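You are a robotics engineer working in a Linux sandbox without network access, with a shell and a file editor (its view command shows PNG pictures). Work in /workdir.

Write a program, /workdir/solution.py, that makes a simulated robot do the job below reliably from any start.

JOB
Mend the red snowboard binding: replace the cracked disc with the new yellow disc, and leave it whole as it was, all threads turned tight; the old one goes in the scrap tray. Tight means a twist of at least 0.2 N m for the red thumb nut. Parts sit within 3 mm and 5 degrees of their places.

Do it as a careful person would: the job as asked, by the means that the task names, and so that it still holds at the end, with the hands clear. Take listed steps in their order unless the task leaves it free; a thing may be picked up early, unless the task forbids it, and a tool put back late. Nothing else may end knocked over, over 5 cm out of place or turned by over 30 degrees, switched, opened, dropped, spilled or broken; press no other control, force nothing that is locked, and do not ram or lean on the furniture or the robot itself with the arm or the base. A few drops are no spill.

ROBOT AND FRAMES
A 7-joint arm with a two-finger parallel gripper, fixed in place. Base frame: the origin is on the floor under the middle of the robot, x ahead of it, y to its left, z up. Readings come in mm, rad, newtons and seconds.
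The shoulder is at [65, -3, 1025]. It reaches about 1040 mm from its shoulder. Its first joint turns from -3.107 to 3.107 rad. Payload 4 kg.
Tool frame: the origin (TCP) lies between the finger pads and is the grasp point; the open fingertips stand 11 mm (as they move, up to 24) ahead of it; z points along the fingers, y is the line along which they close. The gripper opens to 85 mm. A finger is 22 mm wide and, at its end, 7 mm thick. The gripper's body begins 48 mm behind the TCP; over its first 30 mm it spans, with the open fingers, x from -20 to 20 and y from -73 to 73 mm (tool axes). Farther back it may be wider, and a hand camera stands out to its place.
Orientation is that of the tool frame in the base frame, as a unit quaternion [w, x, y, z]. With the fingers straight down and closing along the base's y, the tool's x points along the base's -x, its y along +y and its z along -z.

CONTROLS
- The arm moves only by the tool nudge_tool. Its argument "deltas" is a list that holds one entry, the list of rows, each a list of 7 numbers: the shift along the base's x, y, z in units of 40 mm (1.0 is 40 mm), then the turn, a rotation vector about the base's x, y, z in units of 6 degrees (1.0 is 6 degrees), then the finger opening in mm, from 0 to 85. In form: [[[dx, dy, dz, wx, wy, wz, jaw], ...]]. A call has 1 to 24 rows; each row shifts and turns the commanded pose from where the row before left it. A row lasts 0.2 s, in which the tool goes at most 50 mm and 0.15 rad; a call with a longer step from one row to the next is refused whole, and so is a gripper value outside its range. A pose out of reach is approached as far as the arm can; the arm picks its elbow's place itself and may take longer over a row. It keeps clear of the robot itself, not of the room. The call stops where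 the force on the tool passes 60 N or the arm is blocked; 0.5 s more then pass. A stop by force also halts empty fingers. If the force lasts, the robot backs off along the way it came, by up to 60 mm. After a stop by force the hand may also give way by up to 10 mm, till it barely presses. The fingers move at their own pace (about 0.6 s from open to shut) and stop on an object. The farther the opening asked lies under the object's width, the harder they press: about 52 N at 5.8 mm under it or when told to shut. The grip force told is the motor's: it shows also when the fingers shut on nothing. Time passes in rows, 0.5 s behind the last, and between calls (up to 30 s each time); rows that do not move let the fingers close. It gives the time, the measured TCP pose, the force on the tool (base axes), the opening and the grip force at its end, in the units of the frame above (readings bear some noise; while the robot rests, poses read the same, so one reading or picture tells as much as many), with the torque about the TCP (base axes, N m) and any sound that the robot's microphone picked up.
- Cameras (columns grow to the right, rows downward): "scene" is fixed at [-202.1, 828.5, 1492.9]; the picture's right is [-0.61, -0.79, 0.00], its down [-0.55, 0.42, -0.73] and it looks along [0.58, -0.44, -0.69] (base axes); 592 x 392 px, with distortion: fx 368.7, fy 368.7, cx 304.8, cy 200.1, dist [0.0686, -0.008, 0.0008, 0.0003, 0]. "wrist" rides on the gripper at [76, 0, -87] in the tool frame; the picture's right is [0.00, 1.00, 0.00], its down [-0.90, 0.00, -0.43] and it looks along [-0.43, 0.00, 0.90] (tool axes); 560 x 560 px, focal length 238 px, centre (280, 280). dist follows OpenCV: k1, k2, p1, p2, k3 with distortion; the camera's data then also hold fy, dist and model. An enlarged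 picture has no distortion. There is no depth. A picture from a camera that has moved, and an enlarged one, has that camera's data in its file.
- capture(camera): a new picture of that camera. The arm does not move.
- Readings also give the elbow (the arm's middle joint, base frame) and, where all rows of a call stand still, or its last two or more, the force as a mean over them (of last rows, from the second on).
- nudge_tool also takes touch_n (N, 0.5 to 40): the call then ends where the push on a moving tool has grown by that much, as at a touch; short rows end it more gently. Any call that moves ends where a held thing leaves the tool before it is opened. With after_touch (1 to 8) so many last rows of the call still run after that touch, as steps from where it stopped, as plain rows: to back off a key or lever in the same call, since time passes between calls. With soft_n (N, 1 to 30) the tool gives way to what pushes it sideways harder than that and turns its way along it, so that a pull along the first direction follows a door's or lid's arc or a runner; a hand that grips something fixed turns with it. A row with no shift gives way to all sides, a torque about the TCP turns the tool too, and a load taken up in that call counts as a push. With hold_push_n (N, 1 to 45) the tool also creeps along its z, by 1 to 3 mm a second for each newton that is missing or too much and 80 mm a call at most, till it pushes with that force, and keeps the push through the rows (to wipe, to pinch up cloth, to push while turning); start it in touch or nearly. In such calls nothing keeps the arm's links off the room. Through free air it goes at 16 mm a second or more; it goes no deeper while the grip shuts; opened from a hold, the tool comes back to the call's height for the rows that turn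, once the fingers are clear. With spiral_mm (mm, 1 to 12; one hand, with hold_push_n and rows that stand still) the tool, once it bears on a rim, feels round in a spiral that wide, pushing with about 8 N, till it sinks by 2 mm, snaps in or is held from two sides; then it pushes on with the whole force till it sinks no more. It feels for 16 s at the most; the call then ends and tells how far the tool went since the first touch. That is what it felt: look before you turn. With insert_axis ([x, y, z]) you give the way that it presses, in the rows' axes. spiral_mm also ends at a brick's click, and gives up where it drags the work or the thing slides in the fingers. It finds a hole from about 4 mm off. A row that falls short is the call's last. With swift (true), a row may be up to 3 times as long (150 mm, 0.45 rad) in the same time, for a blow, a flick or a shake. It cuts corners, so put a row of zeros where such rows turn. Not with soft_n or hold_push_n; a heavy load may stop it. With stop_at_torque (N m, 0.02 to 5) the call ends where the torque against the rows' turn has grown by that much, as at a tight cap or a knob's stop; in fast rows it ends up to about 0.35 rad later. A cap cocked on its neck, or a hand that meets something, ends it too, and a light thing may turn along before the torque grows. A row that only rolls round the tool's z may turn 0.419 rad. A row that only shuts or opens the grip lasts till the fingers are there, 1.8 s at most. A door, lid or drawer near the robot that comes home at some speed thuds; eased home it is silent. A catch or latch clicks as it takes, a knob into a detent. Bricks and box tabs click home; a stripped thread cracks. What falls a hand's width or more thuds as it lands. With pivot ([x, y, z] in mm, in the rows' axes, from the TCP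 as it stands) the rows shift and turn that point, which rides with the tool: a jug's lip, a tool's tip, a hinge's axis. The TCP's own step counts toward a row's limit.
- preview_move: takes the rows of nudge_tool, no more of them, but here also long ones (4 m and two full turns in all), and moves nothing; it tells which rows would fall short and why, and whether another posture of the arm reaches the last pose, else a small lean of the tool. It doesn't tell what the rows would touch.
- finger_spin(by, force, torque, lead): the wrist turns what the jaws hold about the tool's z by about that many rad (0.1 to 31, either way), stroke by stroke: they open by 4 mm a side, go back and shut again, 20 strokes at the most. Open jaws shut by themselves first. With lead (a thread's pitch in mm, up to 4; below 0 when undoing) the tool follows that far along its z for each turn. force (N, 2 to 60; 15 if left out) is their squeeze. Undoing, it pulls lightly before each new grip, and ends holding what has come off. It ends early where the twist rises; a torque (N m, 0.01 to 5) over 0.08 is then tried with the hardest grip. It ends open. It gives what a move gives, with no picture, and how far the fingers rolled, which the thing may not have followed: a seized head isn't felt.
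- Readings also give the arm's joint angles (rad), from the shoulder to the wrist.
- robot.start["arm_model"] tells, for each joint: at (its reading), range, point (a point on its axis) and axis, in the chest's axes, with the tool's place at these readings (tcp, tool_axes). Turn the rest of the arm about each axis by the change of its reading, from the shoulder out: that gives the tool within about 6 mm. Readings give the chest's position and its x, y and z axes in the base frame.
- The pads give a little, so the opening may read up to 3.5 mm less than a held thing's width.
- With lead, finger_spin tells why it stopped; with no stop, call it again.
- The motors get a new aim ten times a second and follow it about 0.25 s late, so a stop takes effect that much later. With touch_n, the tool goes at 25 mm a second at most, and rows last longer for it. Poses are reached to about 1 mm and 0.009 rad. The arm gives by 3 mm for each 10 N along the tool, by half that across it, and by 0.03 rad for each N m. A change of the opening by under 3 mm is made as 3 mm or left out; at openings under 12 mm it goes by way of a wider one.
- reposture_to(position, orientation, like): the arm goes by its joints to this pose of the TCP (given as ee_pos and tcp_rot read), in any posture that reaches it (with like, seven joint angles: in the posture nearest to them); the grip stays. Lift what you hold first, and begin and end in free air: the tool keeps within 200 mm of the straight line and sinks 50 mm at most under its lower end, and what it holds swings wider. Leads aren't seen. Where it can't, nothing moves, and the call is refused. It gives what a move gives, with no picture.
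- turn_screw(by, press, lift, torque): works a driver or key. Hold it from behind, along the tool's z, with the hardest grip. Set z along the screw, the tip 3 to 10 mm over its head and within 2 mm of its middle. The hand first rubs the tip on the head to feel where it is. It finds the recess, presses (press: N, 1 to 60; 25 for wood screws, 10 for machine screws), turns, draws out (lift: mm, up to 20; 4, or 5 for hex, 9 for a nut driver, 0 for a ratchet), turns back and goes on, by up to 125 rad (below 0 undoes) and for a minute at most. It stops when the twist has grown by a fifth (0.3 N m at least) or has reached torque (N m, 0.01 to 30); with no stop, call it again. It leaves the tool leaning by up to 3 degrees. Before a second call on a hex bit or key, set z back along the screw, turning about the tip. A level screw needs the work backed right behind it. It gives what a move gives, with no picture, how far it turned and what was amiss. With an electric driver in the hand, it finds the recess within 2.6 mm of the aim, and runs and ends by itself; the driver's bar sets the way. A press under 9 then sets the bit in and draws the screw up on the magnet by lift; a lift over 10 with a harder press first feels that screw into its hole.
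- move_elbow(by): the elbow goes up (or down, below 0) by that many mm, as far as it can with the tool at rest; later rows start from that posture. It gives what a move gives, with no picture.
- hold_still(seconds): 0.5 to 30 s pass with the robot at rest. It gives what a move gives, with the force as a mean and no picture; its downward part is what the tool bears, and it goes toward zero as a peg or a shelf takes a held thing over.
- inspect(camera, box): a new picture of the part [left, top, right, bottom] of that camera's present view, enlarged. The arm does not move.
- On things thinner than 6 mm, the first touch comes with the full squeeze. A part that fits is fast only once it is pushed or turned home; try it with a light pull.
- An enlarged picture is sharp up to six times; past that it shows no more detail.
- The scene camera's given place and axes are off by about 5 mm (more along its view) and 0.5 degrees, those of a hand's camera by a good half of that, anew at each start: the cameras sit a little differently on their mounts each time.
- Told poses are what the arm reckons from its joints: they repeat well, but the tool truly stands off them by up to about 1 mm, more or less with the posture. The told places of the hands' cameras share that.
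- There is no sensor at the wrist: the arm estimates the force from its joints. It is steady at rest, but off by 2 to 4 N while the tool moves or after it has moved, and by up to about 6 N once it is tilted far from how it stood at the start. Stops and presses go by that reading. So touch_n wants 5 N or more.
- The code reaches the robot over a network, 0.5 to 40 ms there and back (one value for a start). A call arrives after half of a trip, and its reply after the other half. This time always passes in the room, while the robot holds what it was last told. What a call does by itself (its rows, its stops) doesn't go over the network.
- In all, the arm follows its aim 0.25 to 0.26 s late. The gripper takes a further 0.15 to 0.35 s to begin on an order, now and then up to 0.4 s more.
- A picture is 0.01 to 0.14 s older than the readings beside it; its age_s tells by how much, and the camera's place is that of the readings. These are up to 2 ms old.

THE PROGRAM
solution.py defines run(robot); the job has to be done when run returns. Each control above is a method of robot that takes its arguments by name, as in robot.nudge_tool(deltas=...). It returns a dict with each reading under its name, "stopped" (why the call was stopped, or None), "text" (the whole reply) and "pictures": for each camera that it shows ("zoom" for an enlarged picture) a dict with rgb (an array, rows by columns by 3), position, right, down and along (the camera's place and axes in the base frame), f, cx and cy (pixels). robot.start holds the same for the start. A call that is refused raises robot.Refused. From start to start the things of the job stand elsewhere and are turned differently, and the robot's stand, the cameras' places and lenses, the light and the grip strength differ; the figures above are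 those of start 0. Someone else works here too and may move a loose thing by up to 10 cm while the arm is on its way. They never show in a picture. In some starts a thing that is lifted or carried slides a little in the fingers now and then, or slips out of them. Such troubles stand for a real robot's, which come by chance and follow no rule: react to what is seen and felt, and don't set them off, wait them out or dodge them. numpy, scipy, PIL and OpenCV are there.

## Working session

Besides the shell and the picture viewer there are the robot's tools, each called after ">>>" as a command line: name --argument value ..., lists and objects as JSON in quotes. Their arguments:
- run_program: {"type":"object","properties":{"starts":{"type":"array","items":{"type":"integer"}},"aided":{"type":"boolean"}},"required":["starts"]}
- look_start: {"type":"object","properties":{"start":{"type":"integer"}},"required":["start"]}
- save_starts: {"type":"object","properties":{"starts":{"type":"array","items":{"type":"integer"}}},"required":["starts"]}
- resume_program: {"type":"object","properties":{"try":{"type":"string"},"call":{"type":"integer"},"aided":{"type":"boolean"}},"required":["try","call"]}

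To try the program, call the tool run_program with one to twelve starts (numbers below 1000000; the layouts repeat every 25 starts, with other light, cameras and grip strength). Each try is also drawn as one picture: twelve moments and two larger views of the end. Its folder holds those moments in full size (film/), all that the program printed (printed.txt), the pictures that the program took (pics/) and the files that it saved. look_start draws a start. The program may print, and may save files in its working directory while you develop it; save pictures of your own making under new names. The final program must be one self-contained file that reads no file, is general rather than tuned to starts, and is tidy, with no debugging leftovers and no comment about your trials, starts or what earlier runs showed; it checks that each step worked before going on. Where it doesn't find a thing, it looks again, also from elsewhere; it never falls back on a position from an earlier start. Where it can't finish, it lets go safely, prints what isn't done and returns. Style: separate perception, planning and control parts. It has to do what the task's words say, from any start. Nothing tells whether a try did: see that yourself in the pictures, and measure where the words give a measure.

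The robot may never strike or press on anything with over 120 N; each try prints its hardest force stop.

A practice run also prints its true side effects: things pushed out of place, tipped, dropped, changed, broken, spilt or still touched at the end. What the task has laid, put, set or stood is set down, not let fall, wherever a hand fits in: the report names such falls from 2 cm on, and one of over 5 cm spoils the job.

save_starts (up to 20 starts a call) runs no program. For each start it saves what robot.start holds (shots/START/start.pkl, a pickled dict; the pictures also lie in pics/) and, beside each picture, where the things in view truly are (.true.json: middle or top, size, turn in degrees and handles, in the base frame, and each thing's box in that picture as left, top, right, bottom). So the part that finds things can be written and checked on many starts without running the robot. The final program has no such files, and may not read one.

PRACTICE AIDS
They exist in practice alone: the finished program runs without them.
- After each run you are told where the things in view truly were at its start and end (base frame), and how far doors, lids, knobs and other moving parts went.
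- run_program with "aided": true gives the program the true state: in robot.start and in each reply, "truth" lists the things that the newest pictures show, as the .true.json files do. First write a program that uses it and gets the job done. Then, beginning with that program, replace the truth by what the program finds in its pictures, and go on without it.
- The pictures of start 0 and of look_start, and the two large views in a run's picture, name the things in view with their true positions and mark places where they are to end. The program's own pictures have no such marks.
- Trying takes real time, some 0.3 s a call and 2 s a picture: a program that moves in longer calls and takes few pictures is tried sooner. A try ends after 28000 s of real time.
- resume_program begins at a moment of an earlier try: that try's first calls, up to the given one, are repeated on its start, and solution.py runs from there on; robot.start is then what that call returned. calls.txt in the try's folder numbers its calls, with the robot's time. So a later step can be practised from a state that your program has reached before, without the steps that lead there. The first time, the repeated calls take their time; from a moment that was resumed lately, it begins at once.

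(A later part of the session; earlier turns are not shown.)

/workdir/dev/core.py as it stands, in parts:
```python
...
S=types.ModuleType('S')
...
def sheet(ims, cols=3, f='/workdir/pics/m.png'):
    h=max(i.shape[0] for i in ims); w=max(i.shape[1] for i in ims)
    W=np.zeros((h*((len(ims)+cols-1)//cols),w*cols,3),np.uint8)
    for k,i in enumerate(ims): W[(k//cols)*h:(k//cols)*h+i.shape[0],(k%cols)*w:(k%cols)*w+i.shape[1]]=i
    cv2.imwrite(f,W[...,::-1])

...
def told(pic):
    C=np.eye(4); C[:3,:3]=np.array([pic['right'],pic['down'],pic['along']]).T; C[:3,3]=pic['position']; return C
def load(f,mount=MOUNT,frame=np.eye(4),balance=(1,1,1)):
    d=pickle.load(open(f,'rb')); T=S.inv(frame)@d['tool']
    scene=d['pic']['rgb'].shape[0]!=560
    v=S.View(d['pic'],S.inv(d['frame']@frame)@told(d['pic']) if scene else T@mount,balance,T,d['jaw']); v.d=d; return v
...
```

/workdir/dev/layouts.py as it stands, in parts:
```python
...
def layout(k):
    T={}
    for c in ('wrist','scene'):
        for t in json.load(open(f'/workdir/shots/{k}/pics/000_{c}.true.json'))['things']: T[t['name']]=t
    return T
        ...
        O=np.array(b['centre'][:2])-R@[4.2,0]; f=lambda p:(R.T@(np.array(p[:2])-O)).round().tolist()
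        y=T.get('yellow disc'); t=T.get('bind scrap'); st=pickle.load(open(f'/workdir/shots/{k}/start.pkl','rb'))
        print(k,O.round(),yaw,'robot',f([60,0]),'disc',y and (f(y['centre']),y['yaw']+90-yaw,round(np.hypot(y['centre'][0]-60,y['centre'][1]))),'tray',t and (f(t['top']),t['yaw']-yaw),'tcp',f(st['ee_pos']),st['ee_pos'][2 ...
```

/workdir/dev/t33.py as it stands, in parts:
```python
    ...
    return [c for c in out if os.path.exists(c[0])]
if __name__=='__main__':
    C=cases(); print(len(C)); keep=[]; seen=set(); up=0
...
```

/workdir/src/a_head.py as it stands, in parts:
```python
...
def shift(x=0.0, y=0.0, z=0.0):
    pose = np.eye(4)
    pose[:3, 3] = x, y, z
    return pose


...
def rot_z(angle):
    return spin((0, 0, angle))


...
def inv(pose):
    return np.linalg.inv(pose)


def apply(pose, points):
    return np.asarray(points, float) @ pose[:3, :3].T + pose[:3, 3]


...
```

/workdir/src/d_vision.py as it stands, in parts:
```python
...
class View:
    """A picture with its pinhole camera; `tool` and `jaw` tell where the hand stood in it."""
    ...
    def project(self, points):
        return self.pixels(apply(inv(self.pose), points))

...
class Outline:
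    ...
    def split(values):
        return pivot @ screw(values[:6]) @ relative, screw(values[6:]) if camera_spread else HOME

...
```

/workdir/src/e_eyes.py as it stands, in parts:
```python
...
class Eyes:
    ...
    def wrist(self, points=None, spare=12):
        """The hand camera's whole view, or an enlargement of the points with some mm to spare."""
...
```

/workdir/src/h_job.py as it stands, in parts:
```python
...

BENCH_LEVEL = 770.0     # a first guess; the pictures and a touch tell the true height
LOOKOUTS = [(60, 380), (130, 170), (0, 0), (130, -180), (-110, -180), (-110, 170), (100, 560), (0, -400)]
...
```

View /workdir/runs/040_start223/film.png

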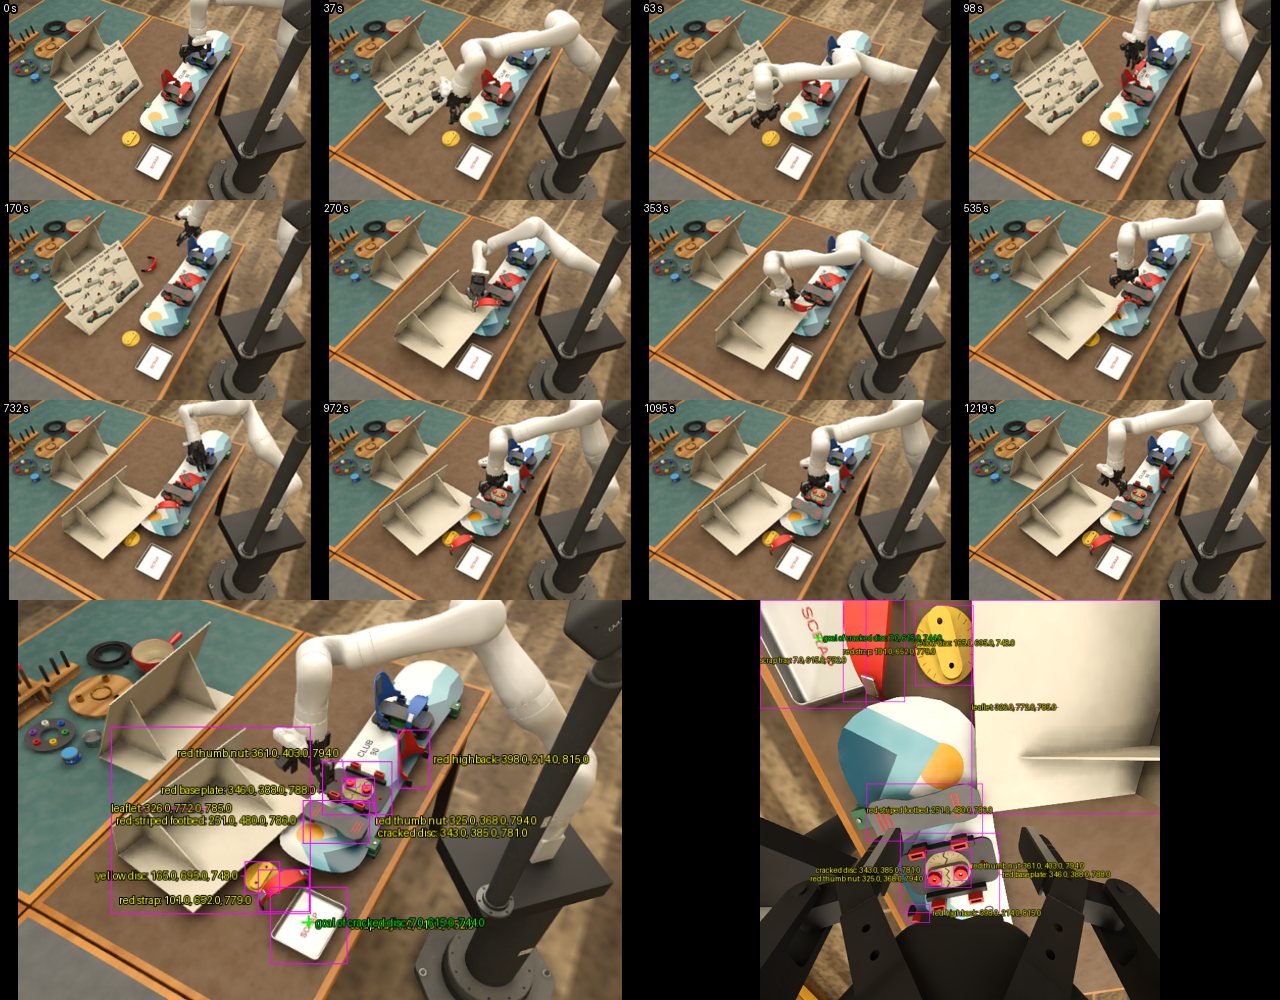

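```bash
cd /workdir; pkill -f t41.py; awk -F'[][]' '$2>=188 && $2<=282 || $2>=566 && $2<=625 || $2>=692 && $2<=721 || $2>=855 && $2<=925 || $2>=1030 && $2<=1048|| $2>=1150' runs/040_start223/log.txt | sed 's/  */ /g' | cut -c1-170
```

```text
[188] recognise 007 [ 253. -163. -10.] [ 290.1 -150. -114.1][ 0. -0. 6.5] 0.15 8s
[188] recognise 008 [ 253. -163. -10.] [ 322.6 -148.6 -61.1][ 107.3 11.8 -131.8] 0.96 8s
[188] recognise 009 [ 253. -163. -10.] [ 322.6 -148.6 -61.1][ 107.3 11.8 -131.8] 0.96 7s
[188] found [ 336.3 -145.6 7.1][ 8.6 -78. 10.5] TRUTH-err [ 0.3 0.5 -0.1] dyaw -0.4 tilt 78.3/79
[188] take False cost 8 p=[186.3 -34.3 121. ] l=[-57. -30.] f=-62 F=[-2. -2. 2.] w=85.0 goal [ 17.7 104.9 -18.2][ 0. 0. -60.]
[188] STOPOVER strap [ 336.3 -145.6 7.1][ 8.6 -78. 10.5] -> ('[ 17.7 104.9 -18.2][ 0. 0. -60.]', '[-16.2 60. 57.7][ 5.5 -119.7 -9.5]', 13) 13s
[224] confirm strap 010 True 0.96 moved [0.7 0.5] [ 336.7 -145.3 7.3][ 8.7 -78.3 10.9] TRUTH-err [ 0.9 0.4 -0.3] dyaw 0.9 tilt 78.7/79
[239] feel 0.3 p=[ 265.4 -100.1 2.7] l=[ 8. -16.] f=-159 F=[-1. 0. 1.] w=20.3
[242] take True cost 13 p=[265.6 -99.6 3. ] l=[ 9. -17.] f=-159 F=[-0. 1. 1.] w=6.6 goal [ 17.7 104.9 -18.2][ 0. 0. -60.]
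[244] in-hand 011 moved [ 2.5 1.9 -0.3][ 4.3 -4.5 0.2] 0.94
[244] load [ 331.2 -146.5 26.9][ 5.4 -83.8 11.4] TRUTH-err [ 0.4 0. -0.1] dyaw 27.9 tilt 83.8/84
[256] move_elbow {'by': 176.88423737774917} [ 34. 72. -18. 59. -42. 85. 142.]
[260] in-hand 012 moved [ 0.3 -0.2 -0.3][-0.9 -0.4 0.1] 0.94
[260] load [ 17.7 108.5 12. ][ 0.5 -0.1 -61.1] TRUTH-err [-0. 0.3 -0.1] dyaw 0.3 tilt 0.5/0
[262] ! stopped in row 6: F touch
[262] feel 14.0 p=[ 62.2 149.5 57.8] l=[62. 25.] f=124 F=[ 2. -2. 7.] w=6.2
[263] ! stopped in row 4: F touch
[263] feel 27.9 p=[ 62.4 149.5 57.8] l=[62. 25.] f=124 F=[ 2. -1. 5.] w=6.2
[264] ! stopped in row 4: F touch
[264] feel 28.3 p=[ 62.1 149.8 58.1] l=[61. 25.] f=124 F=[ 0. -1. 6.] w=6.2
[265] in-hand 013 moved [-0.1 0.1 0.1][ 0.1 -0. 0.2] 0.95
[265] load [ 18.7 107.3 5.5][ -0.2 -0.2 -60. ] TRUTH-err [-0.1 0.2 0.1] dyaw 0.4 tilt 0.3/1
[267] ! stopped in row 4: F touch
[267] feel 14.4 p=[ 62.4 149.1 58.3] l=[62. 25.] f=125 F=[ 1. -3. 7.] w=6.2
[268] ! stopped in row 4: F touch
[268] feel 28.0 p=[ 62.8 149.2 58. ] l=[62. 25.] f=124 F=[ 1. -0. 6.] w=6.2
[270] ! stopped in row 4: F touch
[270] feel 28.2 p=[ 62.8 149.4 58.2] l=[62. 25.] f=124 F=[ 1. -1. 6.] w=6.2
[270] in-hand 014 moved [ 0.2 -0.1 -0.2][-0.1 -0. -0.1] 0.94
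[270] load [ 19.2 107.5 4.5][ 0.6 0.1 -59.9] TRUTH-err [-0.3 0.2 -0.5] dyaw 0.4 tilt 0.6/1
[272] ! stopped in row 4: F touch
[272] feel 13.8 p=[ 62.7 149.7 57.5] l=[61. 25.] f=124 F=[ 1. -0. 6.] w=6.2
[274] ! stopped in row 4: F touch
[274] feel 28.0 p=[ 62.9 149.6 57.8] l=[61. 25.] f=124 F=[ 2. -2. 6.] w=6.2
[275] ! stopped in row 4: F touch
[275] feel 29.0 p=[ 62.5 149.5 58.8] l=[61. 25.] f=124 F=[ 2. -1. 6.] w=6.2
[276] in-hand 015 moved [ 0.1 -0.1 -0.1][-0.1 0. -0.1] 0.94
[276] load [ 19.3 107.3 5.6][ 0.2 -0.4 -60.1] TRUTH-err [-0.4 0.7 -0.8] dyaw 0.2 tilt 0.4/0
[280] let go p=[ 78. 110.6 75.5] l=[60. 24.] f=124 F=[ 1. -0. -3.] w=20.7
[281] confirm strap 016 False 0.08 moved [11.7 5.5] [ 10.9 105.9 5.6][ 0.2 -0.4 -54.6] TRUTH-err [-13.8 5.7 13.2] dyaw 32.2 tilt 0.4/56
[566] confirm strap 050 True 0.85 moved [3.3 1.5] [-28.4 152.2 -16.7][ 1.9 -0.3 149.7] TRUTH-err [ 1.8 -0.6 -0.8] dyaw 0.1 tilt 1.4/3
[573] move_elbow {'by': 89.79845108211256} [ 80. 22. -48. 76. 42. 31. -132.]
[575] UNTANGLED [ 80. 22. -48. 76. 42. 31. -132.] p=[-187.1 571.4 498.4] l=[ 57. -25.] f=-36 F=[-3. -1. -4.] w=61.6
[581] confirm strap 051 True 0.97 moved [1.9 0.8] [-30.4 153.7 -16.3][ 2.9 -0.4 149.5] TRUTH-err [ 0.3 0.5 -0.9] dyaw -0.2 tilt 2.2/3
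[589] feel 0.2 p=[ 2.8 134.6 72.3] l=[1. 2.] f=-120 F=[-0. 2. 1.] w=61.6
[592] take True cost 3 p=[ 2.9 134.5 72.5] l=[1. 2.] f=-121 F=[ 0. 1. -1.] w=43.7 goal [ 17.7 104.9 -18.2][ 0. 0. -60.]
[594] in-hand 052 moved [ 0.9 -0.3 -0. ][-0.9 -1.1 -0.2] 0.97
[594] load [-30.4 155.1 -4. ][ 3.7 -2.1 149.6] TRUTH-err [-0.2 -0. -1.2] dyaw 0.0 tilt 3.1/3
[601] move_elbow {'by': 72.1103066491072} [ 54. 39. -24. 88. 17. 55. -8.]
[604] in-hand 053 moved [-0.2 0.1 -0.3][ 0.1 0.1 -0.1] 0.96
[604] load [ 18.5 104.4 12.9][ 0.2 -0.3 -60.1] TRUTH-err [ 0.3 0.6 -0.4] dyaw 0.2 tilt 0.3/1
[606] ! stopped in row 6: F touch
[606] feel 5.5 p=[ 0.5 134.8 85.1] l=[ 1. -2.] f=29 F=[ 0. -0. 0.] w=43.7
[608] ! stopped in row 3: F touch
[608] feel 17.7 p=[ 0.5 134.3 83.4] l=[ 2. -1.] f=29 F=[-0. -0. 1.] w=43.7
[609] ! stopped in row 3: F touch
[609] feel 17.8 p=[ 1.4 134.9 83.4] l=[ 1. -1.] f=29 F=[0. 0. 1.] w=43.7
[609] in-hand 054 moved [-0.1 0. -0.3][ 0.2 10.3 0.5] 0.97
[609] load [ 31.7 112.3 -4.4][ 9.2 -5.1 -60.3] TRUTH-err [ 0.6 0. -0.4] dyaw 0.9 tilt 10.0/11
[611] feel 3.9 p=[ -0.3 133.6 83. ] l=[-4. 8.] f=30 F=[-1. -1. 8.] w=43.7
[612] ! stopped in row 3: F touch
[612] feel 18.0 p=[ -0.1 133.8 83.3] l=[-5. 8.] f=30 F=[-0. -0. 3.] w=43.7
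[613] ! stopped in row 2: F touch
[613] feel 17.9 p=[ -0.7 134. 83.2] l=[-5. 8.] f=30 F=[1. 1. 2.] w=43.7
[614] in-hand 055 moved [-0.3 -0. -0.4][ 0.3 11.1 0. ] 0.98
[614] load [ 30.4 112.6 -4.2][ 10. -5.7 -60. ] TRUTH-err [ 0.5 0.6 -0.4] dyaw 0.1 tilt 11.0/11
[615] feel 3.9 p=[ 0. 135.7 82.7] l=[-10. 18.] f=30 F=[ 0. -1. 6.] w=43.7
[616] ! stopped in row 2: F touch
[616] feel 18.6 p=[ 0.2 135.8 83.4] l=[-10. 18.] f=30 F=[3. 0. 2.] w=43.7
[617] ! stopped in row 2: F touch
[617] feel 18.1 p=[ -0.4 135.8 82.9] l=[-10. 18.] f=30 F=[3. 0. 1.] w=43.7
[618] in-hand 056 moved [-0.2 0. -0.8][ 0.1 12.3 -0.1] 0.97
[618] load [ 32.6 115.2 -3.1][ 11.2 -6. -59.8] TRUTH-err [1.1 0.2 0.6] dyaw 0.3 tilt 12.1/11
[621] let go p=[ 12.8 143.6 125.1] l=[-10. 18.] f=30 F=[2. 1. 1.] w=62.0
[621] confirm strap 057 True 0.92 moved [0.7 0.7] [ 31.8 114.3 -3.1][ 10.5 -6.2 -59.9] TRUTH-err [ 0.5 -0.1 0.4] dyaw 0.1 tilt 11.7/12
[621] set_down FAILED p=[ 12.7 143. 124.9] l=[-10. 18.] f=30 F=[2. 0. 0.] w=62.0
[625] confirm strap 058 True 0.98 moved [0.5 0.4] [ 31.9 114.6 -3.6][ 10.9 -6.3 -60.1] TRUTH-err [ 0.3 0. -0.1] dyaw -0.0 tilt 12.1/12
[692] let go p=[ 12.7 143.1 124.6] l=[-10. 17.] f=30 F=[1. 2. 2.] w=62.0
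[692] confirm strap 071 True 0.94 moved [0.8 0.6] [ 31.7 113.4 -4. ][ 10. -5.9 -59.7] TRUTH-err [ 0. -0.1 -0.4] dyaw 0.4 tilt 11.1/12
[692] set_down FAILED p=[ 12.8 142.8 124.3] l=[-10. 17.] f=30 F=[1. 2. 2.] w=62.0
[695] move_elbow {'by': 38.44372171182658} [ 50. 31. -26. 99. 19. 43. -9.]
[697] confirm strap 072 True 0.98 moved [0.6 0.5] [ 31.7 114.1 -4.4][ 10.5 -6. -59.9] TRUTH-err [-0.2 0.3 -0.8] dyaw 0.3 tilt 11.6/12
[706] feel 0.7 p=[ -1.4 135.9 83.8] l=[ 6. -10.] f=30 F=[0. 1. 1.] w=62.0
[709] take True cost 1 p=[ -1. 135.4 84.1] l=[ 6. -10.] f=30 F=[-1. 1. -0.] w=43.7 goal [ 17.7 104.9 -18.2][ 0. 0. -60.]
[710] in-hand 073 moved [ 0.4 -0. -0.1][-0.7 -0.3 0. ] 0.97
[710] load [ 32.2 112.7 8.6][ 9.8 -6.5 -60. ] TRUTH-err [ 0.3 -0.2 -0.2] dyaw 0.1 tilt 11.2/12
[714] in-hand 074 moved [-0. -0. 0.][0.1 0. 0.1] 0.96
[714] load [ 18.2 105. 13.1][ 0. -0.1 -60.3] TRUTH-err [ 0.4 -0.2 -0.2] dyaw 0.1 tilt 0.1/1
[716] feel 0.4 p=[ 0.6 134.8 80.3] l=[ 0. -0.] f=30 F=[-0. 1. 0.] w=43.7
[717] ! stopped in row 4: F touch
[717] feel 6.8 p=[ 1.3 136. 72.7] l=[0. 0.] f=30 F=[1. 0. 1.] w=43.7
[718] in-hand 075 moved [0.1 0. 0. ][-0.1 -0.5 -0.1] 0.97
[718] load [ 17.2 104.5 -17.2][ -0.5 0.1 -60.1] TRUTH-err [ 0.4 0.3 -0.6] dyaw 0.2 tilt 0.5/0
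[721] let go p=[ 0.2 134.7 118. ] l=[ 0. -0.] f=30 F=[ 0. 2. -0.] w=62.0
[721] confirm strap 076 True 0.98 moved [0.7 0.2] [ 17.1 104.6 -17.7][ -0. 0. -60.2] TRUTH-err [ 0.1 0.1 -0.9] dyaw 0.1 tilt 0.0/0
[721] STOPOVER highback [-80.2 -74.7 84. ][ 28.4 76.6 -27.3] -> ('[-12.9 -35.4 83.3][ 68.4 56.7 -75.8]', '[ 30.1 -62.5 45.6][171.2 0. 55.6]', 1) 5s
[855] confirm highback 091 True 0.94 moved [1.7 0.3] [-151. -159.9 -35.1][ 0.1 -0. 0.3] TRUTH-err [ 0.6 -0.1 -1.2] dyaw 0.6 tilt 0.1/0
[855] STEP take off the footbed
[855] bring footbed
[855] STOPOVER footbed [0. 0. 0.][0. 0. 0.] -> None 0s
[855] make_room footbed
[855] bring strap
[860] confirm strap 092 True 0.98 moved [0.4 0.2] [ 17.3 105.1 -17.6][ 0.2 -0. -60.2] TRUTH-err [ 0.1 0.4 -0.8] dyaw 0.1 tilt 0.2/0
[865] feel 1.1 p=[ -0.3 134.3 71.6] l=[-0. 0.] f=30 F=[-1. 0. 1.] w=62.0
[868] take True cost 5 p=[ -0.2 135.5 72.2] l=[-0. 0.] f=30 F=[-0. 0. 1.] w=43.7 goal [ 50.3 342.7 -50.2][ 0. 0. -30.]
[870] in-hand 093 moved [ 0.7 -0.3 0.3][ 0.1 -0.8 -0.2] 0.97
[870] load [ 16.1 104.1 -6. ][ -0.6 0.6 -60. ] TRUTH-err [-0.3 -0.3 -0.2] dyaw 0.3 tilt 0.8/0
[875] in-hand 094 moved [ 0.4 -0.1 0.1][ 0.4 -0.4 0.2] 0.95
[875] load [ 49.2 342.6 -19.7][ -0.3 0.4 -30.1] TRUTH-err [ 0.1 0.7 -0.7] dyaw 0.2 tilt 0.5/1
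[878] feel 1.5 p=[ 18.6 359.5 46.9] l=[ 0. -1.] f=60 F=[ 0. 2. -0.] w=43.7
[879] ! stopped in row 4: F touch
[879] feel 7.0 p=[ 19.2 359.6 40.8] l=[ 1. -1.] f=60 F=[ 1. 1. -1.] w=43.7
[880] in-hand 095 moved [-0. 0. -0.3][-0.2 -0.3 -0.1] 0.96
[880] load [ 49.5 342.3 -48.9][ -0.5 0. -30. ] TRUTH-err [ 0.1 0.6 -0.1] dyaw 0.4 tilt 0.5/1
[882] let go p=[ 17.8 358.8 85.9] l=[ 1. -1.] f=61 F=[-0. 1. 0.] w=62.0
[883] confirm strap 096 True 0.98 moved [0.9 0.7] [ 49.6 342.9 -49.6][ -0.3 0.1 -29.4] TRUTH-err [-0. 0.7 -0.8] dyaw -0.1 tilt 0.4/0
[892] feel 0.7 p=[ 9.6 -0.4 33.6] l=[-0. 0.] f=-0 F=[-0. -0. 1.] w=74.1
[894] take True cost 3 p=[ 9.6 -0. 34. ] l=[-0. 0.] f=-0 F=[0. 1. 0.] w=53.4 goal [ 0. 135. -5.][0. 0. 0.]
[895] in-hand 097 moved [-0. 0.1 0.1][-0.1 0.3 -0. ] 0.94
[898] ! heard: pop
[898] in-hand 098 moved [0.1 0. 0. ][ 0. 0.2 -0.1] 0.94
[898] load [ 0.4 0.2 18.5][ 0. -0.2 0.1] TRUTH-err [ 0.3 -0.2 -0.5] dyaw 0.4 tilt 0.2/0
[903] in-hand 099 moved [-0.2 -0. 0.5][ 0.5 1.3 -0.1] 0.93
[903] load [ 0.4 135.6 25.2][ 0.2 -1.1 0.2] TRUTH-err [-0.1 0.1 -0.7] dyaw 0.5 tilt 1.1/1
[905] ! stopped in row 6: F touch
[905] feel 12.6 p=[ 11.5 136.6 50. ] l=[-0. 0.] f=0 F=[1. 2. 7.] w=53.4
[907] ! stopped in row 4: F touch
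[907] feel 25.7 p=[ 12. 136.9 49.1] l=[-0. 1.] f=-0 F=[0. 2. 7.] w=53.4
[908] ! stopped in row 3: F touch
[908] feel 25.4 p=[ 11.6 137. 48.8] l=[-1. 1.] f=-0 F=[2. 0. 3.] w=53.4
[908] in-hand 100 moved [-0.1 -0. -0.1][0.3 2.7 0.1] 0.93
[908] load [ 3.3 137. 14.4][ 0.1 -2.8 -0.1] TRUTH-err [ 0.8 0.1 -0.4] dyaw 0.2 tilt 2.8/3
[910] feel 4.0 p=[ 10.5 136.2 41.2] l=[-0. 5.] f=-1 F=[ 1. 3. 10.] w=53.4
[912] ! stopped in row 4: F touch
[912] feel 17.0 p=[ 11.3 136.8 40.3] l=[-1. 4.] f=-0 F=[1. 1. 6.] w=53.4
[913] ! stopped in row 3: F touch
[913] feel 19.1 p=[ 12. 136.5 42.4] l=[-1. 4.] f=-0 F=[0. 1. 7.] w=53.4
[913] in-hand 101 moved [-0.5 -0. -1.3][ 0.5 4.9 -0.1] 0.94
[913] load [ 5. 137.4 9.3][ 1. -5.4 -0.1] TRUTH-err [ 0.2 0.3 -0.3] dyaw 0.2 tilt 5.5/6
[915] feel 4.2 p=[ 12.1 136.7 39.4] l=[-1. 9.] f=-0 F=[ 2. 3. 11.] w=53.4
[916] ! stopped in row 3: F touch
[916] feel 19.1 p=[ 13.1 137.2 40.8] l=[-1. 9.] f=-0 F=[-1. 1. 8.] w=53.4
[917] ! stopped in row 3: F touch
[917] feel 20.5 p=[ 14.4 137.5 42. ] l=[-1. 8.] f=-0 F=[2. 1. 6.] w=53.4
[918] in-hand 102 moved [27.1 0.1 28.1][ 0.1 56.1 0.8] 0.93
[918] load [ 58.8 137.1 -16.5][ 0. -56.6 0.8] TRUTH-err [ 35.4 -0.5 -31.3] dyaw 0.6 tilt 56.6/7
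[922] let go p=[ 19.6 138.8 85. ] l=[-1. 10.] f=0 F=[ 1. 1. -0.] w=74.1
[923] confirm footbed 103 False 0.46 moved [0.7 0.9] [ 58.2 136.9 -16.5][ 0.4 -56.6 1.7] TRUTH-err [ 34. 0.9 -31.3] dyaw 0.6 tilt 56.6/10
[1030] ! stopped in row 3: F touch
[1030] feel 26.9 p=[ 11. 135.4 50.5] l=[ 0. -1.] f=-0 F=[1. 1. 3.] w=53.4
[1032] ! stopped in row 3: F touch
[1032] feel 26.7 p=[ 10.9 134.9 50.3] l=[ 1. -0.] f=-0 F=[0. 1. 3.] w=53.4
[1032] in-hand 115 moved [-0.1 0. -0.1][-0.1 1. -0.1] 0.93
[1032] load [ 0.6 135. 16.1][-0.1 -0.9 0.1] TRUTH-err [ 0.2 -0.3 0.1] dyaw 0.4 tilt 0.9/1
[1034] feel 4.3 p=[ 10.9 135.5 41.7] l=[1. 0.] f=0 F=[-2. 1. 11.] w=53.4
[1035] ! stopped in row 4: F touch
[1035] feel 17.0 p=[ 11.3 136.1 40.4] l=[ 0. -0.] f=0 F=[-1. 1. 8.] w=53.4
[1036] ! stopped in row 3: F touch
[1036] feel 18.1 p=[ 10.5 136.5 41.5] l=[0. 1.] f=0 F=[-0. 0. 3.] w=53.4
[1037] in-hand 116 moved [-0.5 -0.1 -0.7][ 0.3 6.8 -0. ] 0.93
[1037] load [ 4. 137. 7.4][ 0.5 -6.5 0.2] TRUTH-err [ 0.3 0. -0.2] dyaw 0.5 tilt 6.5/7
[1039] feel 3.4 p=[ 11.7 136.4 39.6] l=[1. 8.] f=-0 F=[ 2. 3. 10.] w=53.4
[1040] ! stopped in row 4: F touch
[1040] feel 17.3 p=[ 10.9 136.4 39.9] l=[0. 8.] f=-0 F=[-0. 0. 9.] w=53.4
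[1041] ! stopped in row 2: F touch
[1041] feel 18.1 p=[ 10.4 136.4 40.7] l=[1. 8.] f=-0 F=[1. 1. 5.] w=53.4
[1042] in-hand 117 moved [-0.8 -0.4 -1.6][0.2 6.6 0.3] 0.93
[1042] load [ 2. 136.5 8.6][ 0.5 -5.6 -0.4] TRUTH-err [0. 0.9 0.9] dyaw -0.1 tilt 5.6/7
[1045] let go p=[ 16.7 133.9 84. ] l=[0. 9.] f=-0 F=[ 1. 2. -1.] w=74.1
[1046] confirm footbed 118 True 0.8 moved [1.2 0.6] [ 0.8 135.8 8.4][ 0.2 -5.2 -0.3] TRUTH-err [-0.3 1. 1.7] dyaw 0.0 tilt 5.2/8
[1046] set_down FAILED p=[ 16.6 134. 83.8] l=[0. 9.] f=-0 F=[ 1. 2. -0.] w=74.1
[1048] confirm footbed 119 False 0.64 moved [0.7 0.7] [ 0.6 135.6 9.1][ 0.1 -4.5 -0.2] TRUTH-err [-0.3 1. 1.7] dyaw 0.0 tilt 5.2/8
[1048] search footbed
[1152] ! stopped in row 6: F touch
[1152] feel 9.4 p=[ 9.6 135.2 45.9] l=[ 0. -0.] f=-1 F=[-0. 0. 0.] w=53.4
[1153] ! stopped in row 3: F touch
[1153] feel 22.4 p=[ 10.2 135.2 44.9] l=[0. 0.] f=-1 F=[-0. 3. -2.] w=53.4
[1154] ! stopped in row 3: F touch
[1154] feel 22.5 p=[ 9.9 134.9 45. ] l=[0. 0.] f=-0 F=[-1. -1. -0.] w=53.4
[1155] in-hand 129 moved [-0.2 -0. -0.5][-0.3 2.2 0.1] 0.94
[1155] load [ 1.9 134.9 11.9][-0.5 -2. -0. ] TRUTH-err [0.5 0.4 0.1] dyaw 0.3 tilt 2.1/2
[1156] ! stopped in row 3: F touch
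[1156] feel 6.8 p=[ 9.7 135.7 42.8] l=[1. 2.] f=-1 F=[-0. 1. -0.] w=53.4
[1158] ! stopped in row 3: F touch
[1158] feel 20.5 p=[ 10.1 135.5 42.6] l=[0. 2.] f=-0 F=[0. 0. 0.] w=53.4
[1158] ! stopped in row 2: F touch
[1158] feel 20.7 p=[ 10.1 135.7 42.7] l=[1. 2.] f=-0 F=[0. 0. 1.] w=53.4
[1159] in-hand 130 moved [-0.1 0. -0.1][-0.2 3.2 0. ] 0.94
[1159] load [ 1.6 135.3 9.1][-0.3 -3.6 -0.1] TRUTH-err [ 0.4 -0.1 -0.6] dyaw 0.3 tilt 3.6/3
[1161] feel 6.0 p=[ 10.8 134.8 41.8] l=[1. 5.] f=0 F=[-1. 1. 9.] w=53.4
[1162] ! stopped in row 4: F touch
[1162] feel 15.9 p=[ 11.1 134.8 37.8] l=[1. 5.] f=0 F=[2. 0. 1.] w=53.4
[1163] ! stopped in row 2: F touch
[1163] feel 16.2 p=[ 9.2 134.5 38.1] l=[1. 6.] f=-0 F=[ 0. 1. -0.] w=53.4
[1164] in-hand 131 moved [-0.4 -0.3 -1.6][0.3 4.5 0.5] 0.92
[1164] load [ 1.6 135.3 7. ][ 0.3 -4. -0.4] TRUTH-err [0.2 1.1 0.3] dyaw -0.1 tilt 4.0/5
[1166] let go p=[ 13.6 134.3 83.8] l=[1. 6.] f=-0 F=[ 1. 2. -1.] w=74.1
[1167] confirm footbed 132 False 0.37 moved [5.3 0.8] [ -0.6 130.6 6.2][ 0.3 -4.8 -0.5] TRUTH-err [ 2.3 3.3 12.3] dyaw -0.1 tilt 4.0/0
[1171] confirm footbed 133 False 0.52 moved [1.9 0.5] [ 2.5 133.6 6.7][ 0.3 -4. 0. ] TRUTH-err [ 2.3 3.3 12.3] dyaw -0.1 tilt 4.0/0
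[1171] search footbed
[1173] spots 134 [[-54.0, 130.0, -10.0], [60.0, 129.0, -10.0]]
[1182] recognise 135 [-51. 131. 5.] [-130.4 132.2 -4.4][ -0. 0. -179.7] 0.47 9s
[1182] recognise 136 [-51. 131. 5.] [-120.5 123.2 -6.2][ 4.2 -2.9 -179.3] 0.48 10s
[1182] recognise 137 [-51. 131. 5.] [-130.4 134. -4.1][ 0.1 -3.8 179.6] 0.48 6s
[1219] recognise 138 [ 59. 130. 5.] [ -1.9 132.4 -4.8][ 0.1 -0.1 0.2] 0.95 8s
[1219] found [ -1.9 132.4 -4.8][ 0.1 -0.1 0.2] TRUTH-err [0.1 0.5 0.2] dyaw 0.5 tilt 0.2/0
```

```bash
cd /workdir/dev; cat > t42.py <<'P'
from core import *
import json
rows=[]
for d in sorted(glob.glob('/workdir/shots/*'),key=lambda s:int(s.split('/')[-1])):
    T={}
    for f in glob.glob(d+'/pics/*.true.json'):
        t=json.load(open(f)); t=t['things'] if isinstance(t,dict) else t
        for x in t: T.setdefault(x['name'],x)
    c=T['cracked disc'] if 'cracked disc' in T else T['red baseplate']
    F=S.shift(*c['centre'][:2],772)@S.rot_z(T['red baseplate']['yaw']+90)
    l=T.get('leaflet')
    if d.endswith('/0'): print(l, list(T))
    g=lambda n:S.apply(S.inv(F),T[n].get('centre',T[n].get('top'))).round() if n in T else None
    print(d.split('/')[-1],g('leaflet'),l and (round(l['yaw']-T['red baseplate']['yaw'],1),l.get('size'),l.get('tilt')),'disc',g('yellow disc'),'tray',g('scrap tray'))
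P
python3 t42.py; cd ..; python3 - <<'P'
import cv2,numpy as np,glob
fs=sorted(glob.glob('/workdir/runs/040_start223/film/*'))
print(fs)
P
sed -n 1,400p runs/040_start223/calls.txt | awk '$2>=240 && $2<=262'
```

```text
None ['red baseplate', 'yellow disc', 'red-striped footbed', 'red highback', 'red strap', 'cracked disc', 'bind scrap', 'scrap tray']
0 None None disc [193. 170. -24.] tray [-75. 400. -20.]
1 None None disc [183. 247. -24.] tray None
2 None None disc [221. 327. -24.] tray None
3 None None disc [116. 488. -24.] tray None
4 None None disc [182. 319. -24.] tray None
5 None None disc [127. 360. -24.] tray None
6 None None disc [164. 311. -24.] tray None
7 None None disc [179. 391. -24.] tray None
8 None None disc [128. 388. -24.] tray None
9 None None disc [196. 327. -24.] tray [-75. 400. -20.]
10 None None disc [166. 319. -24.] tray [-75. 400. -20.]
11 None None disc [106. 375. -24.] tray [-76. 400. -20.]
12 None None disc [145. 445. -24.] tray None
13 None None disc [161. 417. -24.] tray None
14 None None disc [180. 368. -24.] tray None
15 None None disc [ 68. 413. -24.] tray [-75. 400. -20.]
16 None None disc [107. 344. -24.] tray None
17 None None disc [ 92. 314. -24.] tray None
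18 None None disc [ 71. 332. -24.] tray None
19 None None disc [122. 302. -24.] tray None
20 None None disc [135. 450. -24.] tray None
21 None None disc [ 81. 370. -24.] tray [-75. 400. -20.]
22 None None disc [119. 315. -24.] tray None
23 None None disc [ 93. 345. -24.] tray None
24 None None disc [194. 381. -24.] tray None
['/workdir/runs/040_start223/film/00_0s.png', '/workdir/runs/040_start223/film/01_37s.png', '/workdir/runs/040_start223/film/02_63s.png', '/workdir/runs/040_start223/film/03_98s.png', '/workdir/runs/040_start223/film/04_170s.png', '/workdir/runs/040_start223/film/05_270s.png', '/workdir/runs/040_start223/film/06_353s.png', '/workdir/runs/040_start223/film/07_535s.png', '/workdir/runs/040_start223/film/08_732s.png', '/workdir/runs/040_start223/film/09_972s.png', '/workdir/runs/040_start223/film/10_1095s.png', '/workdir/runs/040_start223/film/11_1219s.png']
142 240.8 s nudge_tool
143 241.7 s nudge_tool
144 242.8 s nudge_tool
145 243.5 s nudge_tool
146 243.6 s inspect
147 244.2 s preview_move
148 249.6 s nudge_tool
149 254.9 s nudge_tool
150 255.6 s nudge_tool
151 259.0 s move_elbow
152 259.7 s nudge_tool
153 259.8 s inspect
154 261.9 s nudge_tool
```

```bash
cd /workdir; pgrep -af t41; ls shots | wc -l; ls shots/0 shots/0/pics; grep -l leaflet runs/*/log.txt runs/*/printed.txt 2>/dev/null | head; diff -rq src bak/src_039
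```

```text
25
shots/0:
pics
start.pkl

shots/0/pics:
000_scene.json
000_scene.png
000_scene.true.json
000_wrist.json
000_wrist.png
000_wrist.true.json
Files src/h_job.py and bak/src_039/h_job.py differ
```

```bash
cd /workdir; python3 - <<'P'
import cv2,numpy as np
ims=[cv2.imread(f'shots/{k}/pics/000_scene.png') for k in range(25)]
ims=[cv2.putText(cv2.resize(i,(355,235),interpolation=cv2.INTER_AREA),str(k),(4,18),0,.6,(0,255,255),2) for k,i in enumerate(ims)]
cv2.imwrite('pics/m.png',np.vstack([np.hstack(ims[r*5:r*5+5]) for r in range(5)]))
P
```

```text
(no output)
```

View /workdir/pics/m.png

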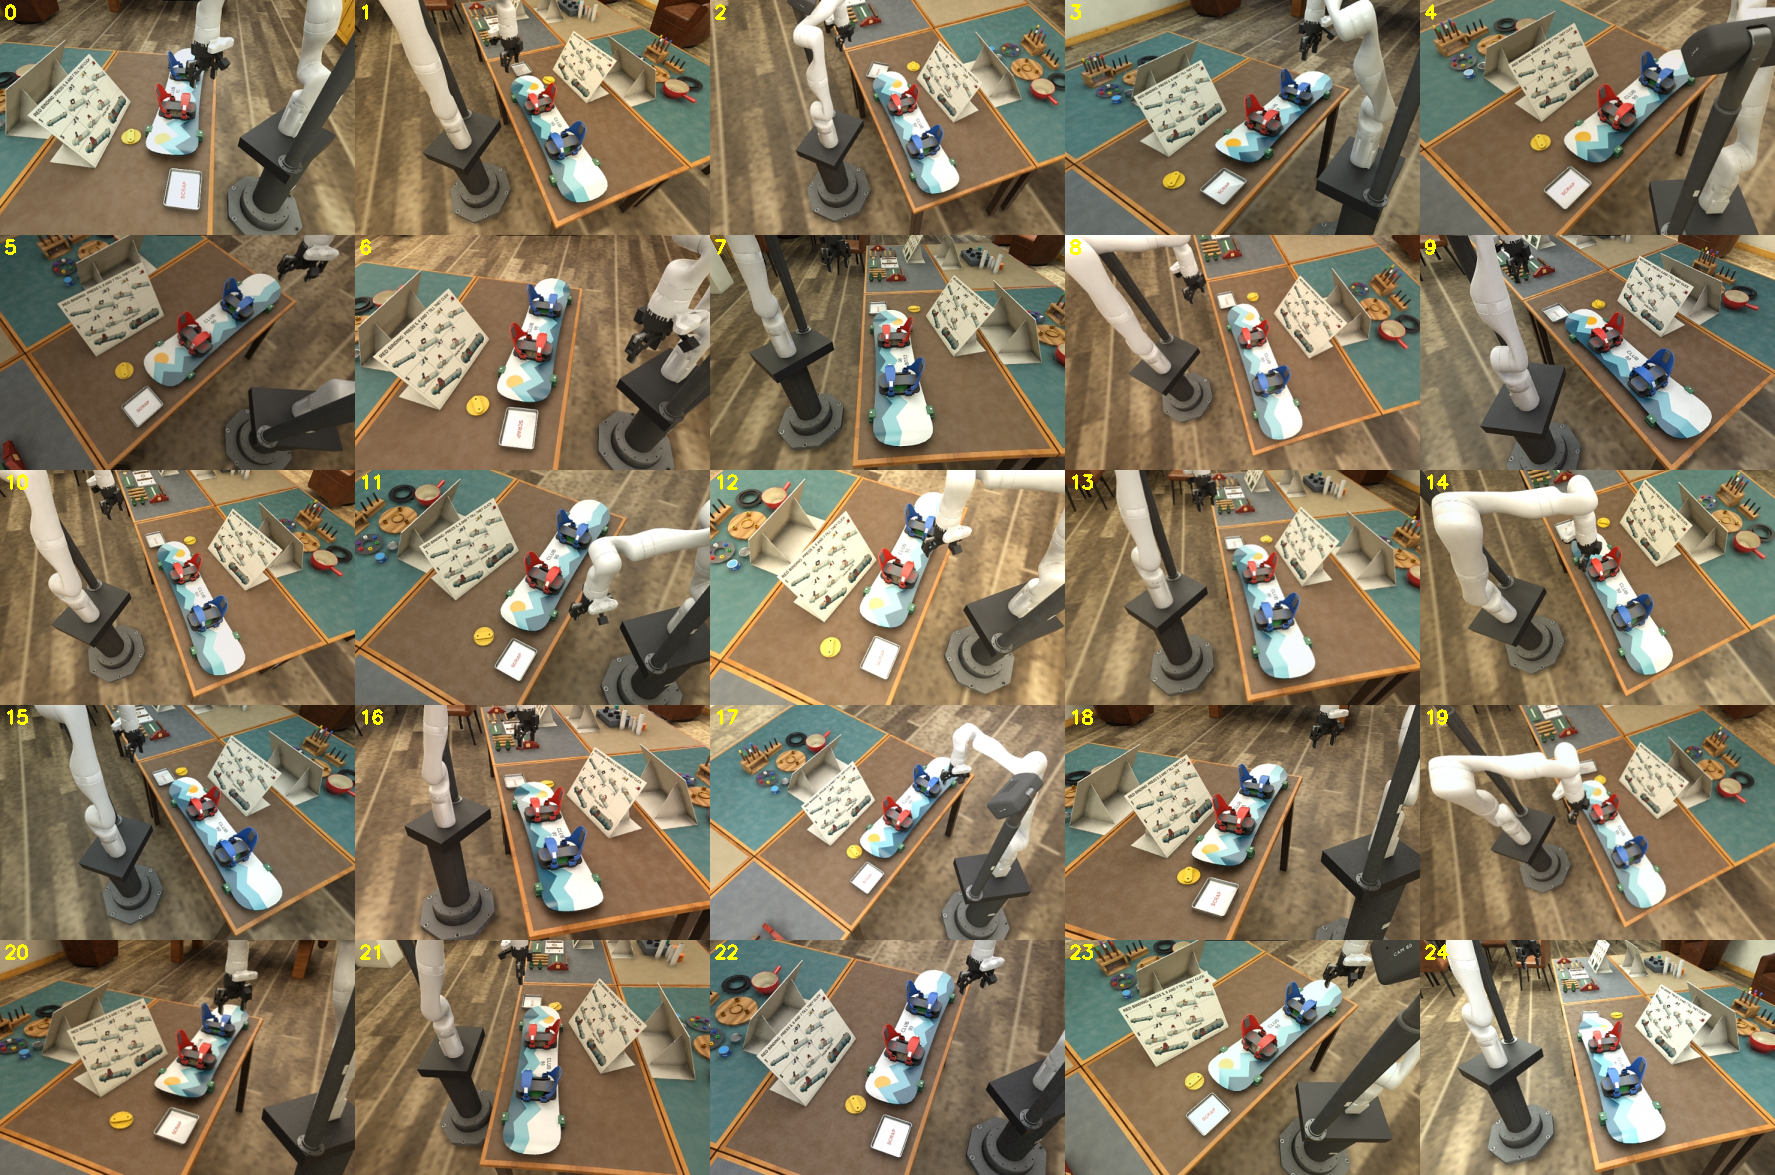

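```bash
cd /workdir/dev; cat > t43.py <<'P'
from core import *
import json
def scene(k):
    d=f'/workdir/shots/{k}'; st=pickle.load(open(d+'/start.pkl','rb')); pic=st['pictures']['scene']
    t=json.load(open(d+'/pics/000_scene.true.json')); t=t['things'] if isinstance(t,dict) else t
    T={x['name']:x for x in t}
    for f in glob.glob(d+'/pics/*wrist.true.json'):
        t=json.load(open(f)); t=t['things'] if isinstance(t,dict) else t
        for x in t: T.setdefault(x['name'],x)
    c=T.get('cracked disc',T['red baseplate'])
    F=S.shift(*c['centre'][:2],772)@S.rot_z(T['red baseplate']['yaw']+90)
    return S.View(pic,S.inv(F)@told(pic))
if __name__=='__main__':
    ims=[]
    for k in range(25):
        v=scene(k); X,Y=np.meshgrid(np.arange(-120,600,2.),np.arange(560,-240,-2.))
        px=v.project(np.dstack([X,Y,0*X-32])).astype(np.float32)
        im=np.ascontiguousarray(cv2.remap(v.image[...,:3],px,None,cv2.INTER_LINEAR).clip(0,255).astype(np.uint8))
        for x in range(0,600,100): cv2.line(im,((x+120)//2,0),((x+120)//2,400),(255,0,0) if x==200 else (0,0,255),1)
        for y in range(-200,560,100): cv2.line(im,(0,(560-y)//2),(360,(560-y)//2),(255,0,0) if y==0 else (0,0,255),1)
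        cv2.putText(im,str(k),(4,18),0,.6,(255,255,0),2); ims.append(im)
    sheet(ims,5)
P
python3 t43.py
```

```text
(no output)
```

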